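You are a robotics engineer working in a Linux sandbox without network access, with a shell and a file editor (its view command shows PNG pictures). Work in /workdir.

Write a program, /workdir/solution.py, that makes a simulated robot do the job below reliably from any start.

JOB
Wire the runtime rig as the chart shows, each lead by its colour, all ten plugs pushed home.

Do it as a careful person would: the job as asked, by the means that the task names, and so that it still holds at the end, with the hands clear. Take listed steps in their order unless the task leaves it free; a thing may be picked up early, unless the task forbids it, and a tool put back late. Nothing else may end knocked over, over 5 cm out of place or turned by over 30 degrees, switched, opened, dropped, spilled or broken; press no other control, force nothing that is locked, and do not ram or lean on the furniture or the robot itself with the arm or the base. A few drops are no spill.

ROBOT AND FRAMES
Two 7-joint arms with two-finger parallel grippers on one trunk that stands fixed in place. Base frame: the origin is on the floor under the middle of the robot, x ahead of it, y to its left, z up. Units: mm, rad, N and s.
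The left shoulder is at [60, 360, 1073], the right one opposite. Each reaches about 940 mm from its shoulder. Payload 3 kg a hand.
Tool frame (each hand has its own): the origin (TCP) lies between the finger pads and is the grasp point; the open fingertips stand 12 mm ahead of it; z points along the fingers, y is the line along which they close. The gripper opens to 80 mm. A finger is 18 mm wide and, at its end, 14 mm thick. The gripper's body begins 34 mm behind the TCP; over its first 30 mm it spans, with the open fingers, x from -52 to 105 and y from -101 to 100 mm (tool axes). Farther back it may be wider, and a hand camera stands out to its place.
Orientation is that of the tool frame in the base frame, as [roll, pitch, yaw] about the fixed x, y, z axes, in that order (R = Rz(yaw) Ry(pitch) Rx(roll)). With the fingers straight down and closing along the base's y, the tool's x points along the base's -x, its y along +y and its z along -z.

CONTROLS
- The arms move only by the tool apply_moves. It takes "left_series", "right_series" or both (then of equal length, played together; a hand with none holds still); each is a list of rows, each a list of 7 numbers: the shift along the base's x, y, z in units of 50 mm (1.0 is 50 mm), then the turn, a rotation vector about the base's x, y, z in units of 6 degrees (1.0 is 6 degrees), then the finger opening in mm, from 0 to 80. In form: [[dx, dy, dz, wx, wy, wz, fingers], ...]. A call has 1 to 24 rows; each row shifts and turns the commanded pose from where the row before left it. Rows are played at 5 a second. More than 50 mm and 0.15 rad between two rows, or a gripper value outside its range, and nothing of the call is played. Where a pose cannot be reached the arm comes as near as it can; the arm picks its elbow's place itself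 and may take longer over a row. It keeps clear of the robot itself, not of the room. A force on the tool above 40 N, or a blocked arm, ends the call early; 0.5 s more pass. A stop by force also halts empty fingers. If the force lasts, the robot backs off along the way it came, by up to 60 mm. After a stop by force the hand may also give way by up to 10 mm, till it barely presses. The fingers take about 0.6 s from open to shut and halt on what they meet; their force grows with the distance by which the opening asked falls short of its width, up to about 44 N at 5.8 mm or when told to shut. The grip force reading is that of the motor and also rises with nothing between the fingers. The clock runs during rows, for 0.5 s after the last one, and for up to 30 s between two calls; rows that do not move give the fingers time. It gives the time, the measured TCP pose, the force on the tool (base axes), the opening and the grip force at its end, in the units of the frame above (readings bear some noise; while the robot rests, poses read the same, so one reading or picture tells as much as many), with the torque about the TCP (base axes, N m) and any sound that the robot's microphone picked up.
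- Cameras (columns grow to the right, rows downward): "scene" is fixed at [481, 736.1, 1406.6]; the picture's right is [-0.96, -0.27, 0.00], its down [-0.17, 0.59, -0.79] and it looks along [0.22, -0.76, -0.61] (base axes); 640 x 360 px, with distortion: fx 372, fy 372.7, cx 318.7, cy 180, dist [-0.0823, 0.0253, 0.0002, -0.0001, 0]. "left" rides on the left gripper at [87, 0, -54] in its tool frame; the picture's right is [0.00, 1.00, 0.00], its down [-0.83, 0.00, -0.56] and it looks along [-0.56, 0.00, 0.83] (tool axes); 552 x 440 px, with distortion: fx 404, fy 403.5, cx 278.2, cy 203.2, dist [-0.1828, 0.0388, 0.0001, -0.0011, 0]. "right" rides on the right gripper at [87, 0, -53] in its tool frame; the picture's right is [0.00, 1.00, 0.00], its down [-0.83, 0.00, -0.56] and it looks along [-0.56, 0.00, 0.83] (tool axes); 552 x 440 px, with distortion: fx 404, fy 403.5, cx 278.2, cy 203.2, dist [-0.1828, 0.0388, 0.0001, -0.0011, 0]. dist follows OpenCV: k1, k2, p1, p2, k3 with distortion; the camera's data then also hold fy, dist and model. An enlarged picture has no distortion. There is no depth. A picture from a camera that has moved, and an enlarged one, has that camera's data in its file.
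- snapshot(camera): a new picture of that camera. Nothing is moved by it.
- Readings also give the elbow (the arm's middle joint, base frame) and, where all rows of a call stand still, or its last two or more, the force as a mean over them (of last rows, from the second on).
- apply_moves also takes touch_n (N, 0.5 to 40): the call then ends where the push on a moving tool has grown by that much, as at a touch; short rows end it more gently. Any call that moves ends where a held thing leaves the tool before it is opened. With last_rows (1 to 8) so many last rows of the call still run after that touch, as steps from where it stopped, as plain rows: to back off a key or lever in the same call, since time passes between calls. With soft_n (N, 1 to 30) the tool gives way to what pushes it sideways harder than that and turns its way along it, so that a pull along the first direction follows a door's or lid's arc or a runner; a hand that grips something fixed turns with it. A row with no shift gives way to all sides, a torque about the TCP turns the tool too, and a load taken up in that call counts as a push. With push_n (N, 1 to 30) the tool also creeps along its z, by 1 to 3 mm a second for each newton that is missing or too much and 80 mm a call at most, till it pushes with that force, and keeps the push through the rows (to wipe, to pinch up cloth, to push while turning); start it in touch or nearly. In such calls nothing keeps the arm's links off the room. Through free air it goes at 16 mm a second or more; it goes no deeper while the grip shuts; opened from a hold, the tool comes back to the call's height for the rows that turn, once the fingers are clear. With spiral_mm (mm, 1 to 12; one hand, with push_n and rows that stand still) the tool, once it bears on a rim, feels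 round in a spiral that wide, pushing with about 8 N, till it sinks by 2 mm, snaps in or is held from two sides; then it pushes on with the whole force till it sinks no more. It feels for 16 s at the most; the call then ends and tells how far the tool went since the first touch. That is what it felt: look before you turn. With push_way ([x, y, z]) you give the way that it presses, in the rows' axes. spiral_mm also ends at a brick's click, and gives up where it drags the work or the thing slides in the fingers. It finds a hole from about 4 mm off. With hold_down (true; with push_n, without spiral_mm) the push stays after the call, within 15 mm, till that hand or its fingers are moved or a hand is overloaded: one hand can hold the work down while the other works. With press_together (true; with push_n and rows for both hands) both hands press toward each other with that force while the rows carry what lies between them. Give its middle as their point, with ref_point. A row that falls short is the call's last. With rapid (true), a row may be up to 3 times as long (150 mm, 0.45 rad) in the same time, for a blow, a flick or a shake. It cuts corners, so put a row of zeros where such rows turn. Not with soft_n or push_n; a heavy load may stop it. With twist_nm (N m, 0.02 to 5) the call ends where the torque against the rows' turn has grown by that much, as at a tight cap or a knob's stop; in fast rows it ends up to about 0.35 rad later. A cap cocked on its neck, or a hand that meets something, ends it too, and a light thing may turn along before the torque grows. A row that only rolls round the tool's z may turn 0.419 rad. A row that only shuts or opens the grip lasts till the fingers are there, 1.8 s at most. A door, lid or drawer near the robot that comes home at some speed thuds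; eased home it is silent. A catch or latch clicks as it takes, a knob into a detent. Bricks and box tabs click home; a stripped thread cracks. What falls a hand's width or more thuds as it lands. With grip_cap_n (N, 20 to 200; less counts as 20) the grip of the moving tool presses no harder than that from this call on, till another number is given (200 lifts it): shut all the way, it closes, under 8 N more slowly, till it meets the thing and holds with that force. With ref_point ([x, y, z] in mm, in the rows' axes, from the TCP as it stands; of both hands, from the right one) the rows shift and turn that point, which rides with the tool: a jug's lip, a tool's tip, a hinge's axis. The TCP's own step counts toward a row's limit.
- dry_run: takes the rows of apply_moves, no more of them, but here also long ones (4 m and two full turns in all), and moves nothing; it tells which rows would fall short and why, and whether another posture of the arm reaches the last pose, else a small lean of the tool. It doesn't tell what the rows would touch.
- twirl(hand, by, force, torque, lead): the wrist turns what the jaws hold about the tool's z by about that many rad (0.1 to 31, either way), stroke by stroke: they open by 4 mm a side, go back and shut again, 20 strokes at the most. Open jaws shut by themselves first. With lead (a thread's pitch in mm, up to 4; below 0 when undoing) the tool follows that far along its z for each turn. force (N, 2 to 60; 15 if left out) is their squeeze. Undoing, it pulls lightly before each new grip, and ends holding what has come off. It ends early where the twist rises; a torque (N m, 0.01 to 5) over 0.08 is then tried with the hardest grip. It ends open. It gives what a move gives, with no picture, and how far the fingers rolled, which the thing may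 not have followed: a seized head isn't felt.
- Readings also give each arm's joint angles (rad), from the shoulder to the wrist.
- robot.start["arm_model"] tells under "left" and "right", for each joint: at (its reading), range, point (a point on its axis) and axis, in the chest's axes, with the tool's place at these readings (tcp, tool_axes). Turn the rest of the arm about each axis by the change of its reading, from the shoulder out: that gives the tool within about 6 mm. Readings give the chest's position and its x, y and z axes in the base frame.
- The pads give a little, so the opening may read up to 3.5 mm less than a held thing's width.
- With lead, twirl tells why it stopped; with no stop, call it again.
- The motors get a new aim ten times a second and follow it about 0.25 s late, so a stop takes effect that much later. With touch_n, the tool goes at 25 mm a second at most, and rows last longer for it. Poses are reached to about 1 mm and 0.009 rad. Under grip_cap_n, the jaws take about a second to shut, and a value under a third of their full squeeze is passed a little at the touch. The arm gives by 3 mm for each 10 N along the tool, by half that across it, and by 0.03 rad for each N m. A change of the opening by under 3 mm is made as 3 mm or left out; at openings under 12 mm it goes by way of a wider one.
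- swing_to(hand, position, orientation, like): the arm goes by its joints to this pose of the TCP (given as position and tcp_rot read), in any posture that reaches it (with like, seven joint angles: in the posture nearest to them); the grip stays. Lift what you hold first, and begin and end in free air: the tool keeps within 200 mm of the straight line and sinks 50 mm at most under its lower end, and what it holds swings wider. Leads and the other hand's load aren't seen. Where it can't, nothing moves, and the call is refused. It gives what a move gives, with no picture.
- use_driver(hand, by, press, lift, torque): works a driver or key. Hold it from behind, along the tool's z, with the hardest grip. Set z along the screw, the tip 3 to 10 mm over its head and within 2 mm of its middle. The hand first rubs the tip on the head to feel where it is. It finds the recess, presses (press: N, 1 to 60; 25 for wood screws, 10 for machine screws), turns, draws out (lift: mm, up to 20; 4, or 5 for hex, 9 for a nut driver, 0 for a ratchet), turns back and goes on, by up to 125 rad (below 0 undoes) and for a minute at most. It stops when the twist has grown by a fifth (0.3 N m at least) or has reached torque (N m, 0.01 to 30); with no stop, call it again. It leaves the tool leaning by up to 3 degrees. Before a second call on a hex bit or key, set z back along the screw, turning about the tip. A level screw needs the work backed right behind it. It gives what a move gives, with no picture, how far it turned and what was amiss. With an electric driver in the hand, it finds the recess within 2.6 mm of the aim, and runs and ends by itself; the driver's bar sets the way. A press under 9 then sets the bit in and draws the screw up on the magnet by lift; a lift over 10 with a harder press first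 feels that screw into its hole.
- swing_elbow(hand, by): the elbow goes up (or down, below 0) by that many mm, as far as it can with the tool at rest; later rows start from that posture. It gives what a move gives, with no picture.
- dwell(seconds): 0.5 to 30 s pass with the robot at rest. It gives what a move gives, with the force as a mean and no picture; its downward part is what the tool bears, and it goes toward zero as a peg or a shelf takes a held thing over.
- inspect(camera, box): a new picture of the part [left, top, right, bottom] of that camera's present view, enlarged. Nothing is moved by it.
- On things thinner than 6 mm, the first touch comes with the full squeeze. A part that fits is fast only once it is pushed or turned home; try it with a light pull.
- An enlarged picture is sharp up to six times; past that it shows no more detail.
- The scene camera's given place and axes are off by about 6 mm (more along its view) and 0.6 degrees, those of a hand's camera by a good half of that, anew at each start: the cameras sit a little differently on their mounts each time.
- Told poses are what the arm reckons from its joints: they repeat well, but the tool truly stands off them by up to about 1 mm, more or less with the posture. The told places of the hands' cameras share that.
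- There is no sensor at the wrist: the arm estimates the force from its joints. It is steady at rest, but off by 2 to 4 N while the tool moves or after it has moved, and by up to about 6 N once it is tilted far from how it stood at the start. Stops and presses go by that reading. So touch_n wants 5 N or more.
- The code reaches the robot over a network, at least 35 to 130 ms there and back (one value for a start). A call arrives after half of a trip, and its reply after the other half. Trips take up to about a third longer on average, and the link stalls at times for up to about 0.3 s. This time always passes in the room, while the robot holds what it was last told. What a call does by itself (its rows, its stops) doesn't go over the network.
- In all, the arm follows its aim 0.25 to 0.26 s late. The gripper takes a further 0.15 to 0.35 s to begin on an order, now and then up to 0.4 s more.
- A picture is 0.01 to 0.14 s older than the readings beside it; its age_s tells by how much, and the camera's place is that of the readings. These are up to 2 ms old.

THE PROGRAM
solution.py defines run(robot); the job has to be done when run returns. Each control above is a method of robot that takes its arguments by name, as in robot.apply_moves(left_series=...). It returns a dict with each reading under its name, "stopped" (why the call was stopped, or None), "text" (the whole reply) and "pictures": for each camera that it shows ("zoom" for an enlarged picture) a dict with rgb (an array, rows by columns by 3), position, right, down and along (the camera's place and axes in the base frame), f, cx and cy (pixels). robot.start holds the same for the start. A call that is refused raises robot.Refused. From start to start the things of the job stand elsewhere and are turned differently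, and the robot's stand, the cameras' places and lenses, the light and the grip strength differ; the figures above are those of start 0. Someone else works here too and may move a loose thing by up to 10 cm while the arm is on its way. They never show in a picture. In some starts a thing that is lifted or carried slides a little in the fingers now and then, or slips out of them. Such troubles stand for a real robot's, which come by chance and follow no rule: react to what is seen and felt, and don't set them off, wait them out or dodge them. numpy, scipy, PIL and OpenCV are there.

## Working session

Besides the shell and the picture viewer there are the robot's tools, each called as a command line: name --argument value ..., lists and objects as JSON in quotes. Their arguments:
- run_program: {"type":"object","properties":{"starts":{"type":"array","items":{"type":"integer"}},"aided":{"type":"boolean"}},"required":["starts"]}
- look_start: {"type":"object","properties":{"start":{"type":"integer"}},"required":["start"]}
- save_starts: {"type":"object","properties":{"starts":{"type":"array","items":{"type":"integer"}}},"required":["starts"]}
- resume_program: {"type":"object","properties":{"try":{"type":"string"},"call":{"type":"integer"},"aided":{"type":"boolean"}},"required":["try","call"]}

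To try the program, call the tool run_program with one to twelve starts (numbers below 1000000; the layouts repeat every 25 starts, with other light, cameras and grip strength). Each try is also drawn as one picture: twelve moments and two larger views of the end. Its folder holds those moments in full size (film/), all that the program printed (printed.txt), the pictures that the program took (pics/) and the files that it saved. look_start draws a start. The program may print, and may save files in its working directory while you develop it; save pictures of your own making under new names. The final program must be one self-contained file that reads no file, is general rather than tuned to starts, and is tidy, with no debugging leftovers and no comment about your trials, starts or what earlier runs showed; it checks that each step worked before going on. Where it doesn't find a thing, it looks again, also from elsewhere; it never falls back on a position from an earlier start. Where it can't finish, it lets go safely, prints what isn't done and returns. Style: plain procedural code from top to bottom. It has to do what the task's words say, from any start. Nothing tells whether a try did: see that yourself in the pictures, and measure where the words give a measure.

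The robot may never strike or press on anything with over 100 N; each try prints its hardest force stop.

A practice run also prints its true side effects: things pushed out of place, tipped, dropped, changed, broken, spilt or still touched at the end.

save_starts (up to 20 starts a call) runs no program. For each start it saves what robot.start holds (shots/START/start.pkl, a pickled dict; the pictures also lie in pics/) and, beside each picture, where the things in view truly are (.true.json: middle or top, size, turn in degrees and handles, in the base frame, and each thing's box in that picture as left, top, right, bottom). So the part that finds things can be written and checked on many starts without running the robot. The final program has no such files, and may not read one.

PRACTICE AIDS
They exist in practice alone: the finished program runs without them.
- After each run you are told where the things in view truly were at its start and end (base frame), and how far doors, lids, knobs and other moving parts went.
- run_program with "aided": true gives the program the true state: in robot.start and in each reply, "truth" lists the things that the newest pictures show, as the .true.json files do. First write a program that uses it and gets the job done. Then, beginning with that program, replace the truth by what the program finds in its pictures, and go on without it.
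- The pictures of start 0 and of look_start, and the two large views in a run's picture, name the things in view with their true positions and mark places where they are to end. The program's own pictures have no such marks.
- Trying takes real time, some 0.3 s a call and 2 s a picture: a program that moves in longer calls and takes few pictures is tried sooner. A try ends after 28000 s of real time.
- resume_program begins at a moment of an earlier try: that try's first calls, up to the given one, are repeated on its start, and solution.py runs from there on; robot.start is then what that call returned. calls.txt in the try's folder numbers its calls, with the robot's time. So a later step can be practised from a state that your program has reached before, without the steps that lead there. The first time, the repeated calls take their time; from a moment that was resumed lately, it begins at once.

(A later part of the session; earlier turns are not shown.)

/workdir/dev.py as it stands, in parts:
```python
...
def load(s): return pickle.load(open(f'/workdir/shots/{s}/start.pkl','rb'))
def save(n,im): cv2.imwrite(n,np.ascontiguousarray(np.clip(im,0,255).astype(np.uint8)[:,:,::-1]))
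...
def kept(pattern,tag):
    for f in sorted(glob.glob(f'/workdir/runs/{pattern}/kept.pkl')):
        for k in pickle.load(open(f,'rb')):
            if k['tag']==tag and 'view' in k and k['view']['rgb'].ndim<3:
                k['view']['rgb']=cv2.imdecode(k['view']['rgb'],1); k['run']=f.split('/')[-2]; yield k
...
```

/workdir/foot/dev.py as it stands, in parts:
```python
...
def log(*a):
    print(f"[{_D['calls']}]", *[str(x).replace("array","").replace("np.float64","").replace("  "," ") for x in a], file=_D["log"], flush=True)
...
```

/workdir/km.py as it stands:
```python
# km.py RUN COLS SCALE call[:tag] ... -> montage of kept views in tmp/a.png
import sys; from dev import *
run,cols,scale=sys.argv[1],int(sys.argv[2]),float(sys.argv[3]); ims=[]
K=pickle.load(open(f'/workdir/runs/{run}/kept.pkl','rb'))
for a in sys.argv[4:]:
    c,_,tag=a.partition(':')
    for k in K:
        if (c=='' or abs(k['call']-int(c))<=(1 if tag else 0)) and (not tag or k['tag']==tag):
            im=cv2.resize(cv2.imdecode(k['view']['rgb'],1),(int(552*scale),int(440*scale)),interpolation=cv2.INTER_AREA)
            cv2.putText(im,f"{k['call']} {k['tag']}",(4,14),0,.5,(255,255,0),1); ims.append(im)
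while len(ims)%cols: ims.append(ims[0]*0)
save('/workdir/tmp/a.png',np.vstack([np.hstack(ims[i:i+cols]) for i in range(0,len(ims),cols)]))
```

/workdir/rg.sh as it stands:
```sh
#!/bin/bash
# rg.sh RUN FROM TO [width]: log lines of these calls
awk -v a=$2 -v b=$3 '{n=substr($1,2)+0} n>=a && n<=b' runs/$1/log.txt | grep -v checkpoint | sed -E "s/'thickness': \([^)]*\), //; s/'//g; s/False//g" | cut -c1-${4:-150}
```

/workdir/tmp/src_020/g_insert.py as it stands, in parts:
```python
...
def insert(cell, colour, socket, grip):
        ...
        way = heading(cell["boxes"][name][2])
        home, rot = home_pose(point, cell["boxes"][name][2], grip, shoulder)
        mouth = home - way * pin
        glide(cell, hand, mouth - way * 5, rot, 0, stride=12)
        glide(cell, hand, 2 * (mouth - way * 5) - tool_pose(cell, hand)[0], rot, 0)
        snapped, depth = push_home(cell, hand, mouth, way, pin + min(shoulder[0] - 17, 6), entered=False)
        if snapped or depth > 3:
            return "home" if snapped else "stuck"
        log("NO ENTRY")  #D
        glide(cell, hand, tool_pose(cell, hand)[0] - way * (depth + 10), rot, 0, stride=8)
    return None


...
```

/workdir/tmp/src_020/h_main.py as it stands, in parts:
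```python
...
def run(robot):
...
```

```bash
cd /workdir && ./rg.sh 020_start1 233 300 190 | grep -v push; python3 km.py 020_start1 4 0.6 203:seek 235:seek 244:dragged 248:seek 251:close 253:seek 256:close 270:seek 279:dragged 283:seek 285:seek 289:seek
```

```text
[233] left [-0.8, 0.3, -0.6]
[233] PLUGGED yellow (sphere, LED) 384.5
[235] seek yellow -112 [[700.2, -100.2, -78.0, 86.5]] true [[698, -102, 752, -74, -25], [726, -163, 783, -1, -1]]
[235] plan yellow (driver, LED OUT) 0.0 [[700.2, -100.2, -78.0, 86.5]] None
[235] DRAG yellow [[700.2, -100.2, -78.0, 86.5]] {tilt: 0.77, back: 15.0, skew: 0.0, rise: 6.0, opening: 0.0, pull: [-65.0, -0.0], cost: 9.14, hand: right}
[240] down [-0.1 -0.1 0.3] [-1.6, 0.9, 0.1] 
[242] shut 0.0 [-1.7, 0.9, 0.1] 0.1
[243] dragged [-65.  0.  0.4] 
[246] MISS
[248] seek yellow -100 [[629.2, -98.7, -110.2, 76.7]] true [[628, -100, 751, -124, -21], [726, -162, 782, -2, 1]]
[248] plan yellow (driver, LED OUT) 0.0 [[629.2, -98.7, -110.2, 76.7]] {tilt: 0.56, back: 20.0, skew: 0.35, opening: 25.82, cost: 15.27, roll: 0.0, hand: right}
[251] close [[627.2, -98.5, -103.6, 67.0]] true [[628, -100, 751, -124, -21], [726, -162, 782, -2, 1]]
[251] replan None
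[251] MISS
[253] seek yellow -99 [[629.5, -98.8, -110.2, 74.9]] true [[628, -100, 751, -124, -21], [726, -162, 782, -2, 1]]
[253] plan yellow (driver, LED OUT) 0.0 [[629.5, -98.8, -110.2, 74.9]] {tilt: 0.56, back: 20.0, skew: 0.35, opening: 25.82, cost: 20.72, roll: 0.0, hand: right}
[253] SHIFT yellow [[629.5, -98.8, -110.2, 74.9]] {tilt: 0.38, back: 4.0, skew: 0.35, opening: 25.82, cost: 8.86, hand: right, aim: [662.0, -80.0, 756.0]}
[256] close [[627.0, -98.3, -103.1, 62.0]] true [[628, -100, 751, -124, -21], [726, -162, 782, -2, 1]]
[256] replan {tilt: 0.38, back: 4.0, skew: 0.35, opening: 25.82, cost: 9.59, hand: right, aim: [662.0, -80.0, 756.0]}
[258] SWEEP [((8.400006696682816), -28), ((9.60000733755463), -32), ((10.800007955799284), -36)]
[264] down [-0.3 0.1 0.2] [-0.9, -1.5, 0.5] 
[266] shut 0.0 [-0.8, -1.4, 0.0] 0.3
[268] MISS
[270] seek yellow -99 [[666.4, -96.0, -85.3, 88.2]] true [[665, -98, 751, -98, -21], [726, -162, 782, -2, 1]]
[270] plan yellow (driver, LED OUT) 0.0 [[666.4, -96.0, -85.3, 88.2]] None
[270] DRAG yellow [[666.4, -96.0, -85.3, 88.2]] {tilt: 0.77, back: 15.0, skew: 0.0, rise: 0.0, opening: 0.0, pull: [-65.0, -0.0], cost: 7.33, hand: right}
[275] down [ 0.2 -0.3 0.6] [-1.7, 0.1, -0.1] 
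[277] shut 0.0 [-1.1, -0.6, 0.4] 0.2
[278] dragged [-63.5  0.1  1.6] 
[281] MISS
[283] seek yellow -96 [] true [[597, -91, 750, -141, -17], [726, -162, 782, -3, 1]]
[285] seek yellow -6 [] true [[597, -91, 750, -141, -17], [726, -162, 782, -3, 1]]
[287] seek yellow -186 [] true [[597, -91, 750, -141, -17], [726, -162, 782, -3, 1]]
[289] seek yellow -96 [] true [[597, -91, 750, -141, -17], [726, -162, 782, -3, 1]]
[291] seek yellow -96 [] true [[597, -91, 750, -141, -17], [726, -162, 782, -3, 1]]
[294] seek yellow 154 [] true [[597, -91, 750, -141, -17], [726, -162, 782, -3, 1]]
[297] seek yellow -346 [] true [[597, -91, 750, -141, -17], [726, -162, 782, -3, 1]]
[300] seek yellow 223 [] true [[597, -91, 750, -141, -17], [726, -162, 782, -3, 1]]
```

View /workdir/tmp/a.png

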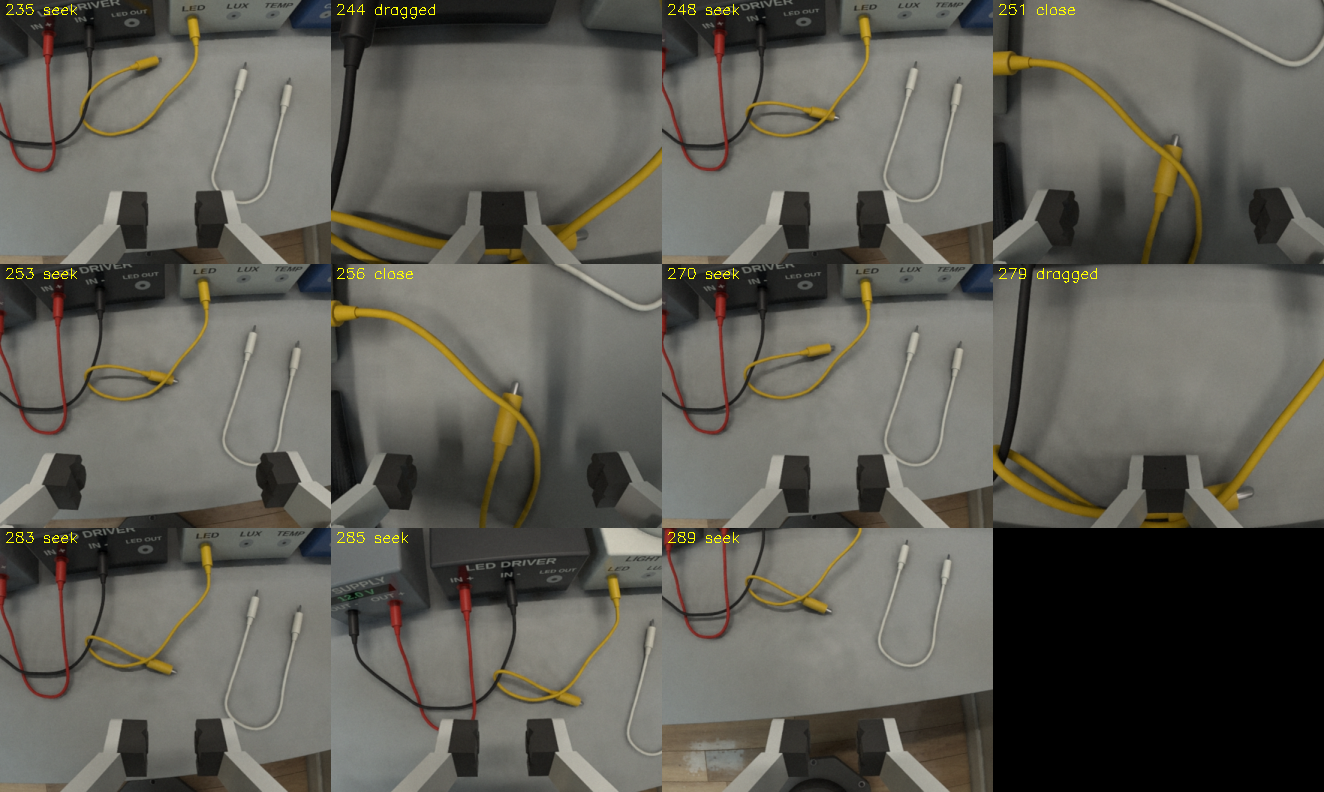

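```bash
cd /workdir && ./rg.sh 020_start1 201 212 190 | grep -v push;  ./rg.sh 020_start13 335 410 190 | grep -v push; cat > km2.py <<'E'
# km2.py COLS SCALE RUN:call[:tag] ... -> montage (nearest kept view) in tmp/a.png
import sys; from dev import *
cols,scale=int(sys.argv[1]),float(sys.argv[2]); ims=[]; KK={}; run=None
for a in sys.argv[3:]:
    if 'start' in a: run=a; KK[run]=pickle.load(open(f'/workdir/runs/{run}/kept.pkl','rb')); continue
    c,_,tag=a.partition(':')
    k=min((k for k in KK[run] if not tag or k['tag']==tag),key=lambda k:abs(k['call']-int(c)))
    im=cv2.resize(cv2.imdecode(k['view']['rgb'],1),(int(552*scale),int(440*scale)),interpolation=cv2.INTER_AREA)
    cv2.putText(im,f"{run.split('start')[1]}: {k['call']} {k['tag']}",(4,14),0,.5,(255,255,0),1); ims.append(im)
while len(ims)%cols: ims.append(ims[0]*0)
save('/workdir/tmp/a.png',np.vstack([np.hstack(ims[i:i+cols]) for i in range(0,len(ims),cols)]))
E
python3 km2.py 4 0.6 020_start1 63:lanes 205:seek 212:lifted 222:socket 020_start13 250:lanes 339:seek 342:close 375:seek 384:dragged 388:seek 391:close 403:seek
```

```text
[201] left [4.0, 1.5, -2.3]
[201] PLUGGED black (supply, OUT -) 324.0
[206] seek yellow -137 [[615.8, -141.2, -70.3, 91.7], [666.4, -112.4, -70.1, 86.0]] true [[666, -114, 749, -71, -9], [616, -143, 746, -71, 0]]
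[206] plan yellow (driver, LED OUT) 0.0 [[666.4, -112.4, -70.1, 86.0]] None
[206] plan yellow (sphere, LED) 10.7 [[615.8, -141.2, -70.3, 91.7]] {tilt: 0.77, back: 23.0, skew: 0.17, opening: 27.86, cost: 1.55, roll: 0.0, hand: right}
[209] close [[615.0, -141.7, -70.7, 91.9]] true [[666, -114, 749, -71, -9], [616, -143, 746, -71, 0]]
[209] replan {tilt: 0.77, back: 23.0, skew: 0.17, opening: 27.86, cost: 1.48, roll: 0.0, hand: right}
[212] down [-0.3 -0.1 0.5] [-0.9, 0.0, -0.7] 
[335] left [1.2, 0.3, -0.5]
[335] PLUGGED white (sphere, TEMP) 536.0
[339] seek green -250 [[634.0, -216.8, 6.7, 88.1], [648.6, -268.3, 8.8, 87.9]] true [[636, -218, 746, 7, 0], [650, -269, 746, 9, 0]]
[339] plan green (sphere, LUX) 0.0 [[634.0, -216.8, 6.7, 88.1]] {tilt: 0.77, back: 23.0, skew: 0.0, opening: 23.5, cost: 0.22, roll: 0.0, hand: right}
[339] plan green (logger, CH 1) 2.1 [[648.6, -268.3, 8.8, 87.9]] None
[342] close [[633.8, -217.2, 6.4, 92.2]] true [[636, -218, 746, 7, 0], [650, -269, 746, 9, 0]]
[342] replan {tilt: 0.77, back: 23.0, skew: 0.0, opening: 23.5, cost: 0.04, roll: 0.0, hand: right}
[342] SWEEP [((4.460642716846429), -12), ((5.926796841394755), -16), ((7.536504228557306), -20)]
[348] down [0.1 0.2 0.3] [1.7, 0.4, 2.2] 
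[350] shut 9.8 [1.7, 0.5, 2.2] 0.3
[353] foreign 0.0 []
[356] foreign 0.0 []
[357] shoulder [ 23.7  0.2 -10.7] [23.7 0.4 -8.4] true [([ 25.2, -0.6, -10.2, -0.2,  0. ])]
[357] socket (sphere, LUX) [ 740.6 -116.6 782. ] [ 740.6 -116.6  -0. ] [([ 740., -117.,  0.])] force [-0.7, -1.0, 0.1]
[373] left [3.2, 0.9, 0.9]
[373] PLUGGED green (sphere, LUX) 587.8
[375] seek green -268 [[693.8, -290.2, -27.6, 80.3], [625.0, -142.3, -158.6, 53.5]] true [[727, -117, 781, 0, 2], [695, -292, 746, -28, 0]]
[375] plan green (logger, CH 1) 0.0 [[693.8, -290.2, -27.6, 80.3]] None
[375] DRAG green [[693.8, -290.2, -27.6, 80.3]] {tilt: 0.0, back: 137.0, skew: 0.0, opening: 23.5, cost: 6.96, pull: [-36.0, 27.0], hand: right}
[380] down [-0.1 -0.  0.4] [0.5, 0.3, 0.5] 
[382] shut 3.1 [0.7, 0.5, 0.7] 0.6
[383] dragged [-35.9 26.8  4.9] 
[386] MISS
[388] seek green -290 [[670.2, -282.1, -31.4, 65.4], [620.5, -146.6, -157.3, 54.0]] true [[727, -117, 782, 1, 1], [672, -284, 746, -33, 0]]
[388] plan green (logger, CH 1) 0.0 [[670.2, -282.1, -31.4, 65.4]] {tilt: 0.77, back: 23.0, skew: 0.35, opening: 30.76, cost: 2.81, roll: 0.0, hand: right}
[391] close [[669.9, -282.4, -32.9, 90.8]] true [[727, -117, 782, 1, 1], [672, -284, 746, -33, 0]]
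[391] replan {tilt: 0.77, back: 23.0, skew: 0.35, opening: 30.76, cost: 7.04, roll: 0.0, hand: right}
[391] SWEEP [((7.63330307884983), 24), ((8.745402845593379), 28), ((9.90944622019633), 32)]
[397] down [0.4 0.5 0.5] [2.7, 0.0, 1.4] 
[399] shut 2.0 [2.2, -0.2, 1.1] 0.6
[401] MISS
[403] seek green -282 [] true [[727, -117, 782, 1, 0], [718, -301, 746, -31, 0]]
[405] seek green -192 [] true [[727, -117, 782, 1, 0], [718, -301, 746, -31, 0]]
[407] seek green -342 [] true [[727, -117, 782, 1, 0], [718, -301, 746, -31, 0]]
[409] seek green -282 [] true [[727, -117, 782, 1, 0], [718, -301, 746, -31, 0]]
```

View /workdir/tmp/a.png

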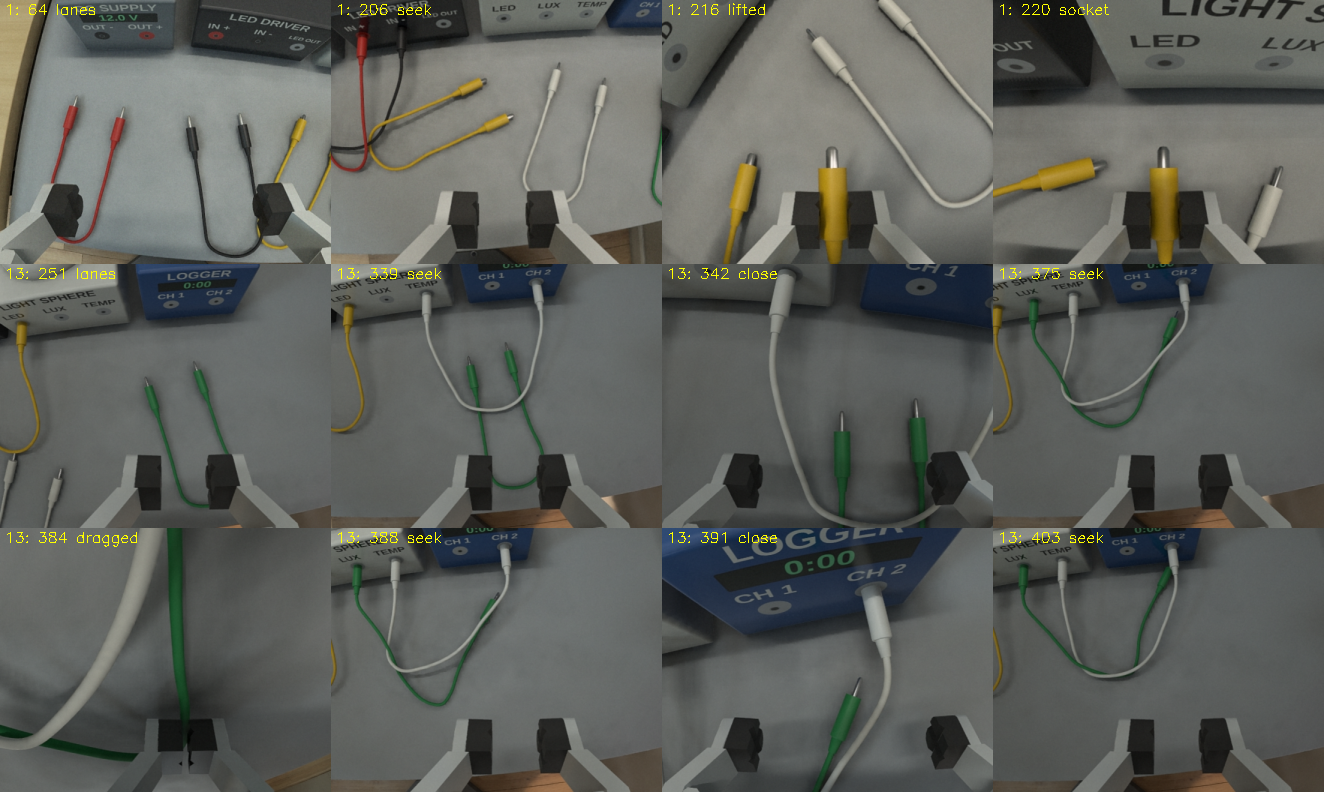

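```bash
cd /workdir && cat > ev.py <<'E'
# ev.py GLOB...: one line of events per run
import glob,re,sys
for pat in sys.argv[1:]:
  for f in sorted(glob.glob(f'/workdir/runs/{pat}/log.txt'),key=lambda f:int(f.split('start')[1].split('/')[0])):
    out=[];cur='';skip=False
    for l in open(f):
        n=l[1:l.index(']')] if l.startswith('[') else ''
        m=re.search(r'\] (SHIFT|DRAG|PULL) (\w+)',l)
        if m:
            if cur: out.append(cur)
            cur=('S' if m[1]=='SHIFT' else 'P' if m[1]=='PULL' else 'R' if "'rise'" in l else 'T')+m[2][0]; skip=m[1]!='SHIFT'
        elif re.search(r'\] (seek|lanes)',l) and cur: out.append(cur); cur=''
        elif 'SWEEP' in l: cur+='~'
        elif 'DRAW' in l: cur+='<'
        elif 'close []' in l or 'replan None' in l: cur+='?'*('?' not in cur)
        elif 'SNAGGED' in l or re.search(r'foreign ([1-9]\d\.|\d+\.\d+ .*\(19\))',l): cur+='#'*('#' not in cur)
        elif 'spiral' in l: cur+='@'
        elif 'PRESS' in l: cur+='p'
        elif 'NO ENTRY' in l or 'LOST' in l: cur+='!'
        elif '!!' in l or 'travel' in l or 'BOX S' in l: cur+='*'*('*' not in cur)
        elif 'MISS' in l and 'MISSING' not in l:
            out.append(cur+('' if skip else 'X')+f'({n})'); cur=''; skip=False
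        elif 'PLUGGED' in l: out.append(cur+l.split('PLUGGED ')[1][0]); cur=''
    print(f.split('/')[-2].replace('_start',':'),' '.join(out),cur)
E
python3 ev.py '018_*' '020_*'
```

```text
018:2 Sb?X(19) Sb?X(24) Sb r r b <b y ~X(223) ?X(228) ?X(233) Ty(252) ~<y Sg w X(351) X(361) X(371) Tw(384) <w g Rg(468) g 
018:7 r r b <b y Ty(234) <y pw w <g pg pp
018:15 Sb r r b b y y ~w <w ~g g 
018:18 r r ~b ~b y y Sg w w g Rg(350) Rg(363) g 
018:19 Sb r r b b y y w *X(313) *X(322) *X(333) Sw*X(352) * w Sg*?X(406) g *X(458) g 
018:20 Sb Sb Sb r r @b ~<@b y y w w ~g g 
018:21 r r b b y y w w <#<*X(339) *X(354) X(375) ~@g <g 
018:22  
018:23 r r b b y y w w g <g p
018:24 Sb r r b b y y w w g <g 
020:1 r r b b y Ry(246) ?X(251) Sy~X(268) Ry(281) w w ~<g g 
020:4 Sb r r b b y y w w ~<#<X(351) ~<g g 
020:6 Sb Sb r <r b ~b Sw Sw y y w w #X(402) ~X(419) ~#X(445) g @pg Tg(560) ~g 
020:8 r r b b y y w ~X(300) w ~#X(353) ~#X(375) ~<#<X(397) * * * * * * * * * * * * * * * * * * * 
020:9 r r b <b y y w w <g g 
020:10 Sb r r b @pb y y Sg w *X(371) *X(389) w g Tg(468) g <b 
020:11 Sb r r b ~<b y y w w ~g ~X(398) ~g 
020:12 r r b b y y w w ~g g 
020:13 Sb Sb r r b b y y Sg w w ~g Tg(386) ~X(401) 
020:19 Sb r r b b y y w w Sg*?X(346) g g 
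020:21 r r b b y y w w #X(343) pg ~g 
020:22 Sb r r b b ~y ~y w w ~g g 
```

```bash
cd /workdir && ls && wc -l src/* && cat build.sh
```

```text
__pycache__
build.sh
cam.py
dev.py
ed.py
ev.py
foot
kin.py
km.py
km2.py
lg.sh
lib0.py
mm.py
mont.py
pics
ps.py
rg.sh
runs
shots
solution.py
src
st.py
start0
t1.py
t10.py
t11.py
t12.py
t13.py
t14.py
t15.py
t16.py
t17.py
t18.py
t19.py
t2.py
t20.py
t21.py
t22.py
t23.py
t24.py
t25.py
t26.py
t3.py
t4.py
t5.py
t6.py
t7.py
t8.py
t9.py
t_cal.py
t_cal2.py
t_col.py
t_face.py
t_face2.py
t_kin.py
t_kin2.py
t_kin3.py
t_map.py
t_plug.py
tmp
   76 src/0_head.py
   98 src/a_kin.py
  150 src/b_arm.py
   63 src/b_cam.py
  172 src/c_box.py
  145 src/d_plug.py
  137 src/e_survey.py
  430 src/f_grip.py
  162 src/g_insert.py
  165 src/h_main.py
 1598 total
#!/bin/bash
# build.sh [footer]: concatenate src/*.py (+ a development footer) into solution.py; without a footer, the final build
cd /workdir
if [ -n "$1" ]; then cat src/*.py "$@" > solution.py
else cat src/*.py | grep -v '#D$' | sed 's/if not cell\["boxes"\] and not survey/if not survey/; s/ as refusal:/:/' | sed -e :a -e '/^\n*$/{$d;N;ba' -e '}' > solution.py; fi
python3 -m py_compile solution.py; wc -l solution.py
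```

```bash
cd /workdir && cat src/0_head* src/b_arm* src/h_main*
```

```text
"""Wire the runtime rig as its chart shows: five leads, ten plugs, each pushed home."""
import cv2
import numpy as np
from scipy.optimize import least_squares, minimize
from scipy.spatial.transform import Rotation

# Lengths are in mm, angles in rad, forces in N.
UP = np.array([0.0, 0.0, 1.0])
TABLE_Z = 740.0
SOCKET_Z = TABLE_Z + 42.0
LABEL_HEIGHT = 55.5

# The chart: each lead's two sockets, the left one first.
WIRING = {
    "red": (("supply", "OUT +"), ("driver", "IN +")),
    "black": (("supply", "OUT -"), ("driver", "IN -")),
    "yellow": (("driver", "LED OUT"), ("sphere", "LED")),
    "green": (("sphere", "LUX"), ("logger", "CH 1")),
    "white": (("sphere", "TEMP"), ("logger", "CH 2")),
}

# Instruments: size (width, depth, height), colours, the title's width, and for each socket
# its place to the right of the face's middle, its kind and its label's width.
BOXES = {
    "supply": dict(size=(125, 170, 110), paint=(100, 103, 110), ink=(190, 190, 185), title=86, display=True,
                   sockets={"OUT -": (-28, "black", 37), "OUT +": (28, "red", 40)}),
    "driver": dict(size=(165, 120, 95), paint=(50, 50, 51), ink=(190, 190, 185), title=95, display=False,
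                   sockets={"IN +": (-54, "red", 26), "IN -": (0, "black", 22), "LED OUT": (54, "barrel", 42)}),
    "sphere": dict(size=(165, 160, 95), paint=(180, 180, 175), ink=(15, 15, 15), title=113, display=False,
                   sockets={"LED": (-54, "barrel", 28), "LUX": (0, "jack", 28), "TEMP": (54, "jack", 39)}),
    "logger": dict(size=(125, 120, 110), paint=(30, 62, 125), ink=(190, 190, 185), title=66, display=True,
                   sockets={"CH 1": (-28, "jack", 31), "CH 2": (28, "jack", 31)}),
}
# Sockets as rings from the outside in: (radius, colour).
SOCKET_RINGS = {
    "red": ((9.5, (150, 50, 45)), (3.15, (130, 130, 130)), (2.55, (45, 45, 45))),
    "black": ((9.5, (45, 45, 45)), (3.15, (130, 130, 130)), (2.55, (45, 45, 45))),
    "barrel": ((9.5, (140, 140, 140)), (3.4, (45, 45, 45))),
    "jack": ((9.5, (140, 140, 140)), (2.4, (45, 45, 45))),
}

# Plugs: a round body with a tapered boot behind it; (body radius, pin radius, pin length).
BODY = 30.0
BOOT = 12.0
PLUGS = {"red": (6.0, 2.0, 14.0), "black": (6.0, 2.0, 14.0), "yellow": (6.0, 2.75, 8.0),
         "green": (5.5, 1.75, 12.0), "white": (5.5, 1.75, 12.0)}
# Colours as the logarithm of their ratio to the bench top's colour.
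TINTS = {"red": (0.15, -0.8, -0.9), "black": (-0.92, -0.92, -0.92), "yellow": (0.32, 0.13, -0.98),
         "green": (-0.85, -0.1, -0.6), "white": (0.28, 0.28, 0.27),
         "bench": (0.0, 0.0, 0.0), "shadow": (-0.35, -0.35, -0.35)}

HANDS = {"left": ("supply", "driver"), "right": ("sphere", "logger")}
PLUG_LIKENESS = 0.52
CLEAR_LIKENESS = 0.63
FACE_LIKENESS = 0.75
LETTERING_LIKENESS = 0.68
SOCKET_LIKENESS = 0.65
SEATED_LIKENESS = 0.6
OPENING = 26.0
HOVER = 55.0
CARRY_Z = 815.0
STAND_OFF = 40.0
CABLE_REACH = 275.0
SHIFT_COST = 10.0
LANE = (115.0, 32.0)
BOX_SLIDE = 42.0
TILT = np.radians(44)
EASY_POSTURE = np.array([-0.4, 0.9, 0.8, 2.05, -1.9, 0.65, -1.35])
DOME_RADIUS = 60.0
ELBOW_LENGTH = 120.0
ELBOW_RADIUS = 53.0
WRIST_RADIUS = 85.0
LEAST_DEXTERITY = 0.1
WALL_FROM_RIG = 542.0


# ---------------------------------------------------------------- moving and looking

def tool_pose(cell, hand):
    now = cell["now"]
    return np.array(now[hand + "_position"]), Rotation.from_euler("xyz", now[hand + "_tcp_rot"]).as_matrix()


def joints(cell, hand):
    return np.array(cell["now"][hand + "_joint angles"])


def arrived(cell, hand, pos, rot):
    at, axes = tool_pose(cell, hand)
    return np.linalg.norm(at - pos) < 4 and Rotation.from_matrix(rot @ axes.T).magnitude() < 0.04


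def glide(cell, hand, pos, rot, opening, stride=25.0, rest=0, **options):
    """Move the tool along a straight line; tells whether it got there."""
    start, axes = cell["aim"][hand]
    shift, spin = pos - start, Rotation.from_matrix(rot @ axes.T).as_rotvec()
    count = int(np.clip(np.ceil(max(np.linalg.norm(shift) / stride, np.linalg.norm(spin) / 0.07)), 1, 24 - rest))
    rows = [[*(shift / count / 50), *(np.degrees(spin) / count / 6), opening]] * count
    rows += [[0] * 6 + [opening]] * rest
    cell["now"] = cell["robot"].apply_moves(**{hand + "_series": rows}, **options)
    cell["aim"][hand] = tool_pose(cell, hand) if cell["now"]["stopped"] else (pos, rot)
    return not cell["now"]["stopped"] and arrived(cell, hand, pos, rot)


def corners(origin, axes, xs, ys, zs):
    return origin + np.stack(np.meshgrid(xs, ys, zs), axis=-1).reshape(-1, 3) @ axes.T


def hand_points(opening):
    """Points that fill the fingers, the gripper's body and its camera, in the tool frame."""
    half = opening / 2
    parts = [((-20, 20), (-101, 101), (-60, -34)), ((-30, 30), (-101, 101), (-95, -62)),
             ((-54, -30), (-18, 18), (-84, -47)), ((80, 104), (-14, 14), (-66, -54)), ((90, 113), (-14, 14), (-84, -68)),
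             ((-40, 40), (-40, 40), (-200, -200))]
    for side in (-1, 1):
        parts += [((-9, 9), (side * half, side * (half + 14)), (-6, 12)),
                  ((-9, 9), (side * (half + 3), side * (half + 20)), (-13, -13)),
                  ((-10, 10), (side * (half + 8), side * (half + 27)), (-34, -20))]
    return np.vstack([corners(0, np.eye(3), *[np.linspace(a, b, int(abs(b - a) / 13) + 2) for a, b in part])
                      for part in parts])


def solids(cell):
    """The instruments and the plugs in their sockets, as (origin, axes, low corner, high corner)."""
    found = []
    for name, pose in cell["boxes"].items():
        width, depth, height = BOXES[name]["size"]
        found.append((face_frame(pose)[0], turn(UP, pose[2]), (0, -width / 2, 0), (depth, width / 2, height)))
    for name, label in cell["plugged"]:
        pose = cell["boxes"][name]
        found += [(socket_point(pose, name, label), turn(UP, pose[2]), (-length, -radius, -radius), (0, radius, radius))
                  for length, radius in ((BODY, 6), (BODY + BOOT + 10, 4))]
    return found


def clearance(cell, points):
    """The least distance from these points to an instrument, a plug in its socket or the wall."""
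    least = points[:, 1].min() - cell["wall"]
    for origin, axes, low, high in solids(cell):
        local = (points - origin) @ axes
        least = min(least, np.linalg.norm(local - np.clip(local, low, high), axis=1).min())
    if "sphere" in cell["boxes"]:
        pose = cell["boxes"]["sphere"]
        dome = face_frame(pose)[0] + heading(pose[2]) * BOXES["sphere"]["size"][1] / 2 + UP * BOXES["sphere"]["size"][2]
        least = min(least, np.linalg.norm(points - dome, axis=1).min() - DOME_RADIUS)
    return least


def swing_is_clear(cell, hand, q_from, q_to, shape):
    """Whether the hand and the arm keep off everything while the joints go from one posture to the other."""
    gaps = []
    for share in np.linspace(0, 1, 12):
        pos, rot, *chain = arm_chain(cell, hand, q_from + share * (q_to - q_from))
        points = pos + shape @ rot.T
        arm_gap = min(gap for _, _, gap in wall_gaps(cell, *chain))
        gaps.append(min(clearance(cell, points), points[:, 2].min() - TABLE_Z - 6, arm_gap + 16))
    return min(gaps) >= min(12, gaps[0] - 1, gaps[-1] - 1)


def travel(cell, hand, pos, rot, load=()):
    """Swing the arm through free air to a pose, over the top where the straight way is not clear."""
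    shape = np.vstack([hand_points(cell["now"][hand + "_gripper_width"]), *load])
    here, axes = tool_pose(cell, hand)
    for height in (0, 830, 860) if len(load) else (0, 830, 860, 900, 980):
        route = [(np.r_[p[:2], height], r) for p, r in ((here, axes), (pos, rot)) if p[2] < height - 5] + [(pos, rot)]
        postures = [joints(cell, hand)] + [posture(cell, hand, *stop) for stop in route]
        if all(q is not None for q in postures) and all(
                swing_is_clear(cell, hand, a, b, shape) for a, b in zip(postures, postures[1:])):
            break
    else:
        log("travel: no route", hand, pos)  #D
        return False
    for (place, axes), q in zip(route, postures[1:]):
        try:
            cell["now"] = cell["robot"].swing_to(hand=hand, position=list(place), like=list(q),
                                                 orientation=list(Rotation.from_matrix(axes).as_euler("xyz")))
        except cell["robot"].Refused as refusal:
            log("travel refused", hand, place, refusal)  #D
            return False
        cell["aim"][hand] = tool_pose(cell, hand) if cell["now"]["stopped"] else (place, axes)
        if cell["now"]["stopped"] or not arrived(cell, hand, place, axes):
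            log("travel failed", hand, place, tool_pose(cell, hand)[0], cell["now"]["stopped"])  #D
            return False
    return True


def set_fingers(cell, hand, opening):
    glide(cell, hand, *cell["aim"][hand], opening, rest=2)
    return cell["now"][hand + "_gripper_width"]


def park(cell, hand):
    side = 1 if hand == "left" else -1
    place = np.array([520, max(400 * side, cell["wall"] + 200), 1010])
    return np.linalg.norm(tool_pose(cell, hand)[0] - place) < 30 or travel(cell, hand, place, grip_axes(0.3 * side, 0.5))


def make_room(cell, hand):
    """Park the other hand."""
    return park(cell, "right" if hand == "left" else "left")


def look(cell, hand, around=None):
    """A picture from a hand's camera; enlarged to the given points, if any."""
    if around is None:
        picture = cell["robot"].snapshot(camera=hand)["pictures"][hand]
    else:
        pixels = project(around[0], around[1])
        box = np.clip(np.r_[pixels.min(axis=0), pixels.max(axis=0)], 0, np.tile(around[0]["rgb"].shape[1::-1], 2))
        picture = cell["robot"].inspect(camera=hand, box=box.astype(int).tolist())["pictures"]["zoom"]
    return dict(corrected(picture, cell["fix"][hand]), hand=hand, tool=tool_pose(cell, hand),
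                opening=cell["now"][hand + "_gripper_width"])


def new_cell(robot):
    """All that the program knows of the robot and the rig."""
    arms = {hand: {key: np.array(value, float) for key, value in robot.start["arm_model"][hand].items()}
            for hand in HANDS}
    for model in arms.values():
        model["axis"] /= np.linalg.norm(model["axis"], axis=1)[:, None]
    cell = dict(robot=robot, now=robot.start, arms=arms, chest=np.array(robot.start["chest position"]),
                wall=-np.inf, boxes={}, plugged={}, stuck=set(), last_seen={}, misses=[], fix={hand: np.zeros(6) for hand in HANDS})
    cell["aim"] = {hand: tool_pose(cell, hand) for hand in HANDS}
    return cell


# ---------------------------------------------------------------- the job

def nearest_socket(cell, plug):
    return min(open_sockets(cell, plug["colour"]), key=lambda socket: abs(socket_place(cell, socket)[1] - plug["pose"][1]))


def pairings(cell, colour, plugs):
    """Which plug goes to which socket, with a cost for how much that disturbs the lead's other end if done first."""
    sockets = open_sockets(cell, colour)
    if len(plugs) == 1:
        return [(0.0, plugs[0], nearest_socket(cell, plugs[0]))]
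    ahead = sum(heading(plug["pose"][2]) for plug in plugs) + 0.5 * heading(rig_yaw(cell))
    across = np.array([-ahead[1], ahead[0]]) / np.linalg.norm(ahead)
    left, right = sorted(plugs, key=lambda plug: -plug["pose"][:2] @ across)
    spreads = ((socket_place(cell, sockets[0])[:2] - right["pose"][:2]) @ across,
               (left["pose"][:2] - socket_place(cell, sockets[1])[:2]) @ across)
    costs = [max(spread - 80, 3 * (80 - spread)) for spread in spreads]
    first, second = [(left, sockets[0]), (right, sockets[1])][::1 if costs[0] < costs[1] else -1]
    return [(0.0, *first), (min(1 + abs(costs[0] - costs[1]) / 30, 12), *second)]


def note_miss(cell, grip):
    log("MISS")  #D
    cell["misses"].append(grasp_pose(grip["pose"], grip)[0][:2])


def plan_move(cell, plug, socket):
    """The cheapest grip that brings a plug to a better place, or None."""
    shift = plan_shift(cell, plug, free_spots(cell, plug, socket))
    drag = plan_drag(cell, plug) if shift is None or shift["cost"] > 5 else None
    return min(filter(None, (shift, drag)), key=lambda grip: grip["cost"], default=None)


def drag_plug(cell, plug, grip):
    """Tug or rake a plug along the bench."""
    hand = grip["hand"]
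    log("DRAG", plug["colour"], show([plug]), show(grip))  #D
    if close_on(cell, dict(plug, pose=grip["pose"]), grip) and holds(cell, grip):
        pos, rot = cell["aim"][hand]
        glide(cell, hand, pos + grip["pull"] + UP * (0.5 + 0.2 * grip["opening"]), rot, 0, stride=5, touch_n=10)
        log("dragged", tool_pose(cell, hand)[0] - pos, bool(cell["now"]["stopped"]))  #D
        keep("dragged", view=look(cell, hand))  #D
    let_go(cell, hand)
    note_miss(cell, grip)


def shift_plug(cell, plug, grip):
    """Carry a plug to a free spot."""
    log("SHIFT", plug["colour"], show([plug]), show(grip))  #D
    hand, plug = grip["hand"], look_closely(cell, plug, grip)
    closer = plug and plan_shift(cell, plug, grip["spots"], [hand])
    log("replan", show(closer))  #D
    if not closer or not take(cell, plug, closer, closer["aim"][0][2] + HOVER):
        note_miss(cell, closer or grip)
        return
    pos, rot = closer["aim"]
    if not travel(cell, hand, pos + UP * HOVER, rot, held_points(closer)):
        note_miss(cell, closer)
    lay_down(cell, closer)


def plug_in(cell, plug, socket, grip):
    """Take a plug and push it home."""
    hand, colour, plug = grip["hand"], plug["colour"], look_closely(cell, plug, grip)
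    closer = plug and plan_grip(cell, plug, socket, [hand])
    log("replan", show(closer))  #D
    if not closer or not take(cell, plug, closer, CARRY_Z):
        note_miss(cell, closer or grip)
        return
    raised = cell["aim"][hand]
    outcome = insert(cell, colour, socket, closer)
    if outcome == "snagged":
        travel(cell, hand, *raised, held_points(closer))
    if outcome in (None, "snagged"):
        lay_down(cell, closer, 20 if outcome else 0)
        note_miss(cell, closer)
        return
    let_go(cell, hand)
    log("left", cell["now"][hand + "_force"])  #D
    cell["plugged"][socket] = colour
    if outcome == "stuck":
        cell["stuck"].add(socket)
        press_home(cell, socket, hand)
    log("PLUGGED", colour, socket, cell["now"]["time"])  #D


def move_plug(cell, plug, grip):
    if "pull" in grip:
        drag_plug(cell, plug, grip)
    else:
        shift_plug(cell, plug, grip)


def clear_lanes(cell, colour):
    """Move other leads' plugs away from where this lead will hang over them."""
    sockets = open_sockets(cell, colour)
    y = np.mean([socket_place(cell, socket)[1] for socket in sockets])
    for _ in range(3):
        view = overview(cell, nearer_hand(y), y, nearer=40)
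        if view is None:
            return
        bench = bench_map(cell, view)
        keep("lanes", view=view, colour=colour, cell=cell)  #D
        others = [other for other in WIRING if other != colour and open_sockets(cell, other) and bench[other].sum() > 200]
        plugs = [dict(plug, bench=bench) for other in others for plug in find_plugs(bench, other)[:2]
                 if plug["likeness"] > CLEAR_LIKENESS and in_lane(cell, plug["pose"], sockets)]
        plug = min(plugs, key=lambda found: misses_at(cell, found["pose"], 16), default=None)
        grip = plug and plan_move(cell, plug, nearest_socket(cell, plug))
        if grip is None:
            return
        move_plug(cell, plug, grip)


def work_on(cell, colour):
    """Do the next thing that a lead needs: plug one end in, or first lay it out for that. Tells whether there was any."""
    checkpoint(cell)  #D
    plugs = seek(cell, colour)
    least, choice = np.inf, None
    for cost, plug, socket in pairings(cell, colour, plugs) if plugs else ():
        grip = plan_grip(cell, plug, socket) if cost < least else None
        log("plan", colour, socket, round(cost, 1), show([plug]), show(grip))  #D
        if grip and cost + grip["cost"] < least:
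            least, choice = cost + grip["cost"], (plug, socket, grip)
        grip = plan_move(cell, plug, socket) if cost + SHIFT_COST < least else None
        if grip and cost + SHIFT_COST + grip["cost"] < least:
            least, choice = cost + SHIFT_COST + grip["cost"], (plug, None, grip)
    if choice is None:
        return False
    plug, socket, grip = choice
    cell["last_seen"][colour] = np.mean([other["pose"][1] for other in plugs if other is not plug] or [plug["pose"][1]])
    if socket is None:
        move_plug(cell, plug, grip)
    else:
        plug_in(cell, plug, socket, grip)
    return True


def run(robot):
    cell = new_cell(robot)
    cell = restore(cell)  #D
    if not cell["boxes"] and not survey(cell):
        print("Nothing is wired: the instruments were not found.")
        return
    steady_boxes(cell)
    for _ in range(3):
        for colour in ("red", "black", "yellow", "white", "green"):
            if open_sockets(cell, colour):
                checkpoint(cell)  #D
                clear_lanes(cell, colour)
            for _ in range(8):
                if not open_sockets(cell, colour) or not work_on(cell, colour):
                    break
        checkpoint(cell)  #D
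        unsure = [name for name in reversed(BOXES) if not review(cell, name)]
        if not unsure and len(cell["plugged"]) == 2 * len(WIRING):
            break
    for hand in HANDS:
        park(cell, hand)
    for colour in WIRING:
        for name, label in open_sockets(cell, colour):
            print(f"Not done: the {colour} lead is not plugged into {label} on the {name}.")
    for name in unsure:
        print(f"Not sure: a plug on the {name} did not look fully home.")
```

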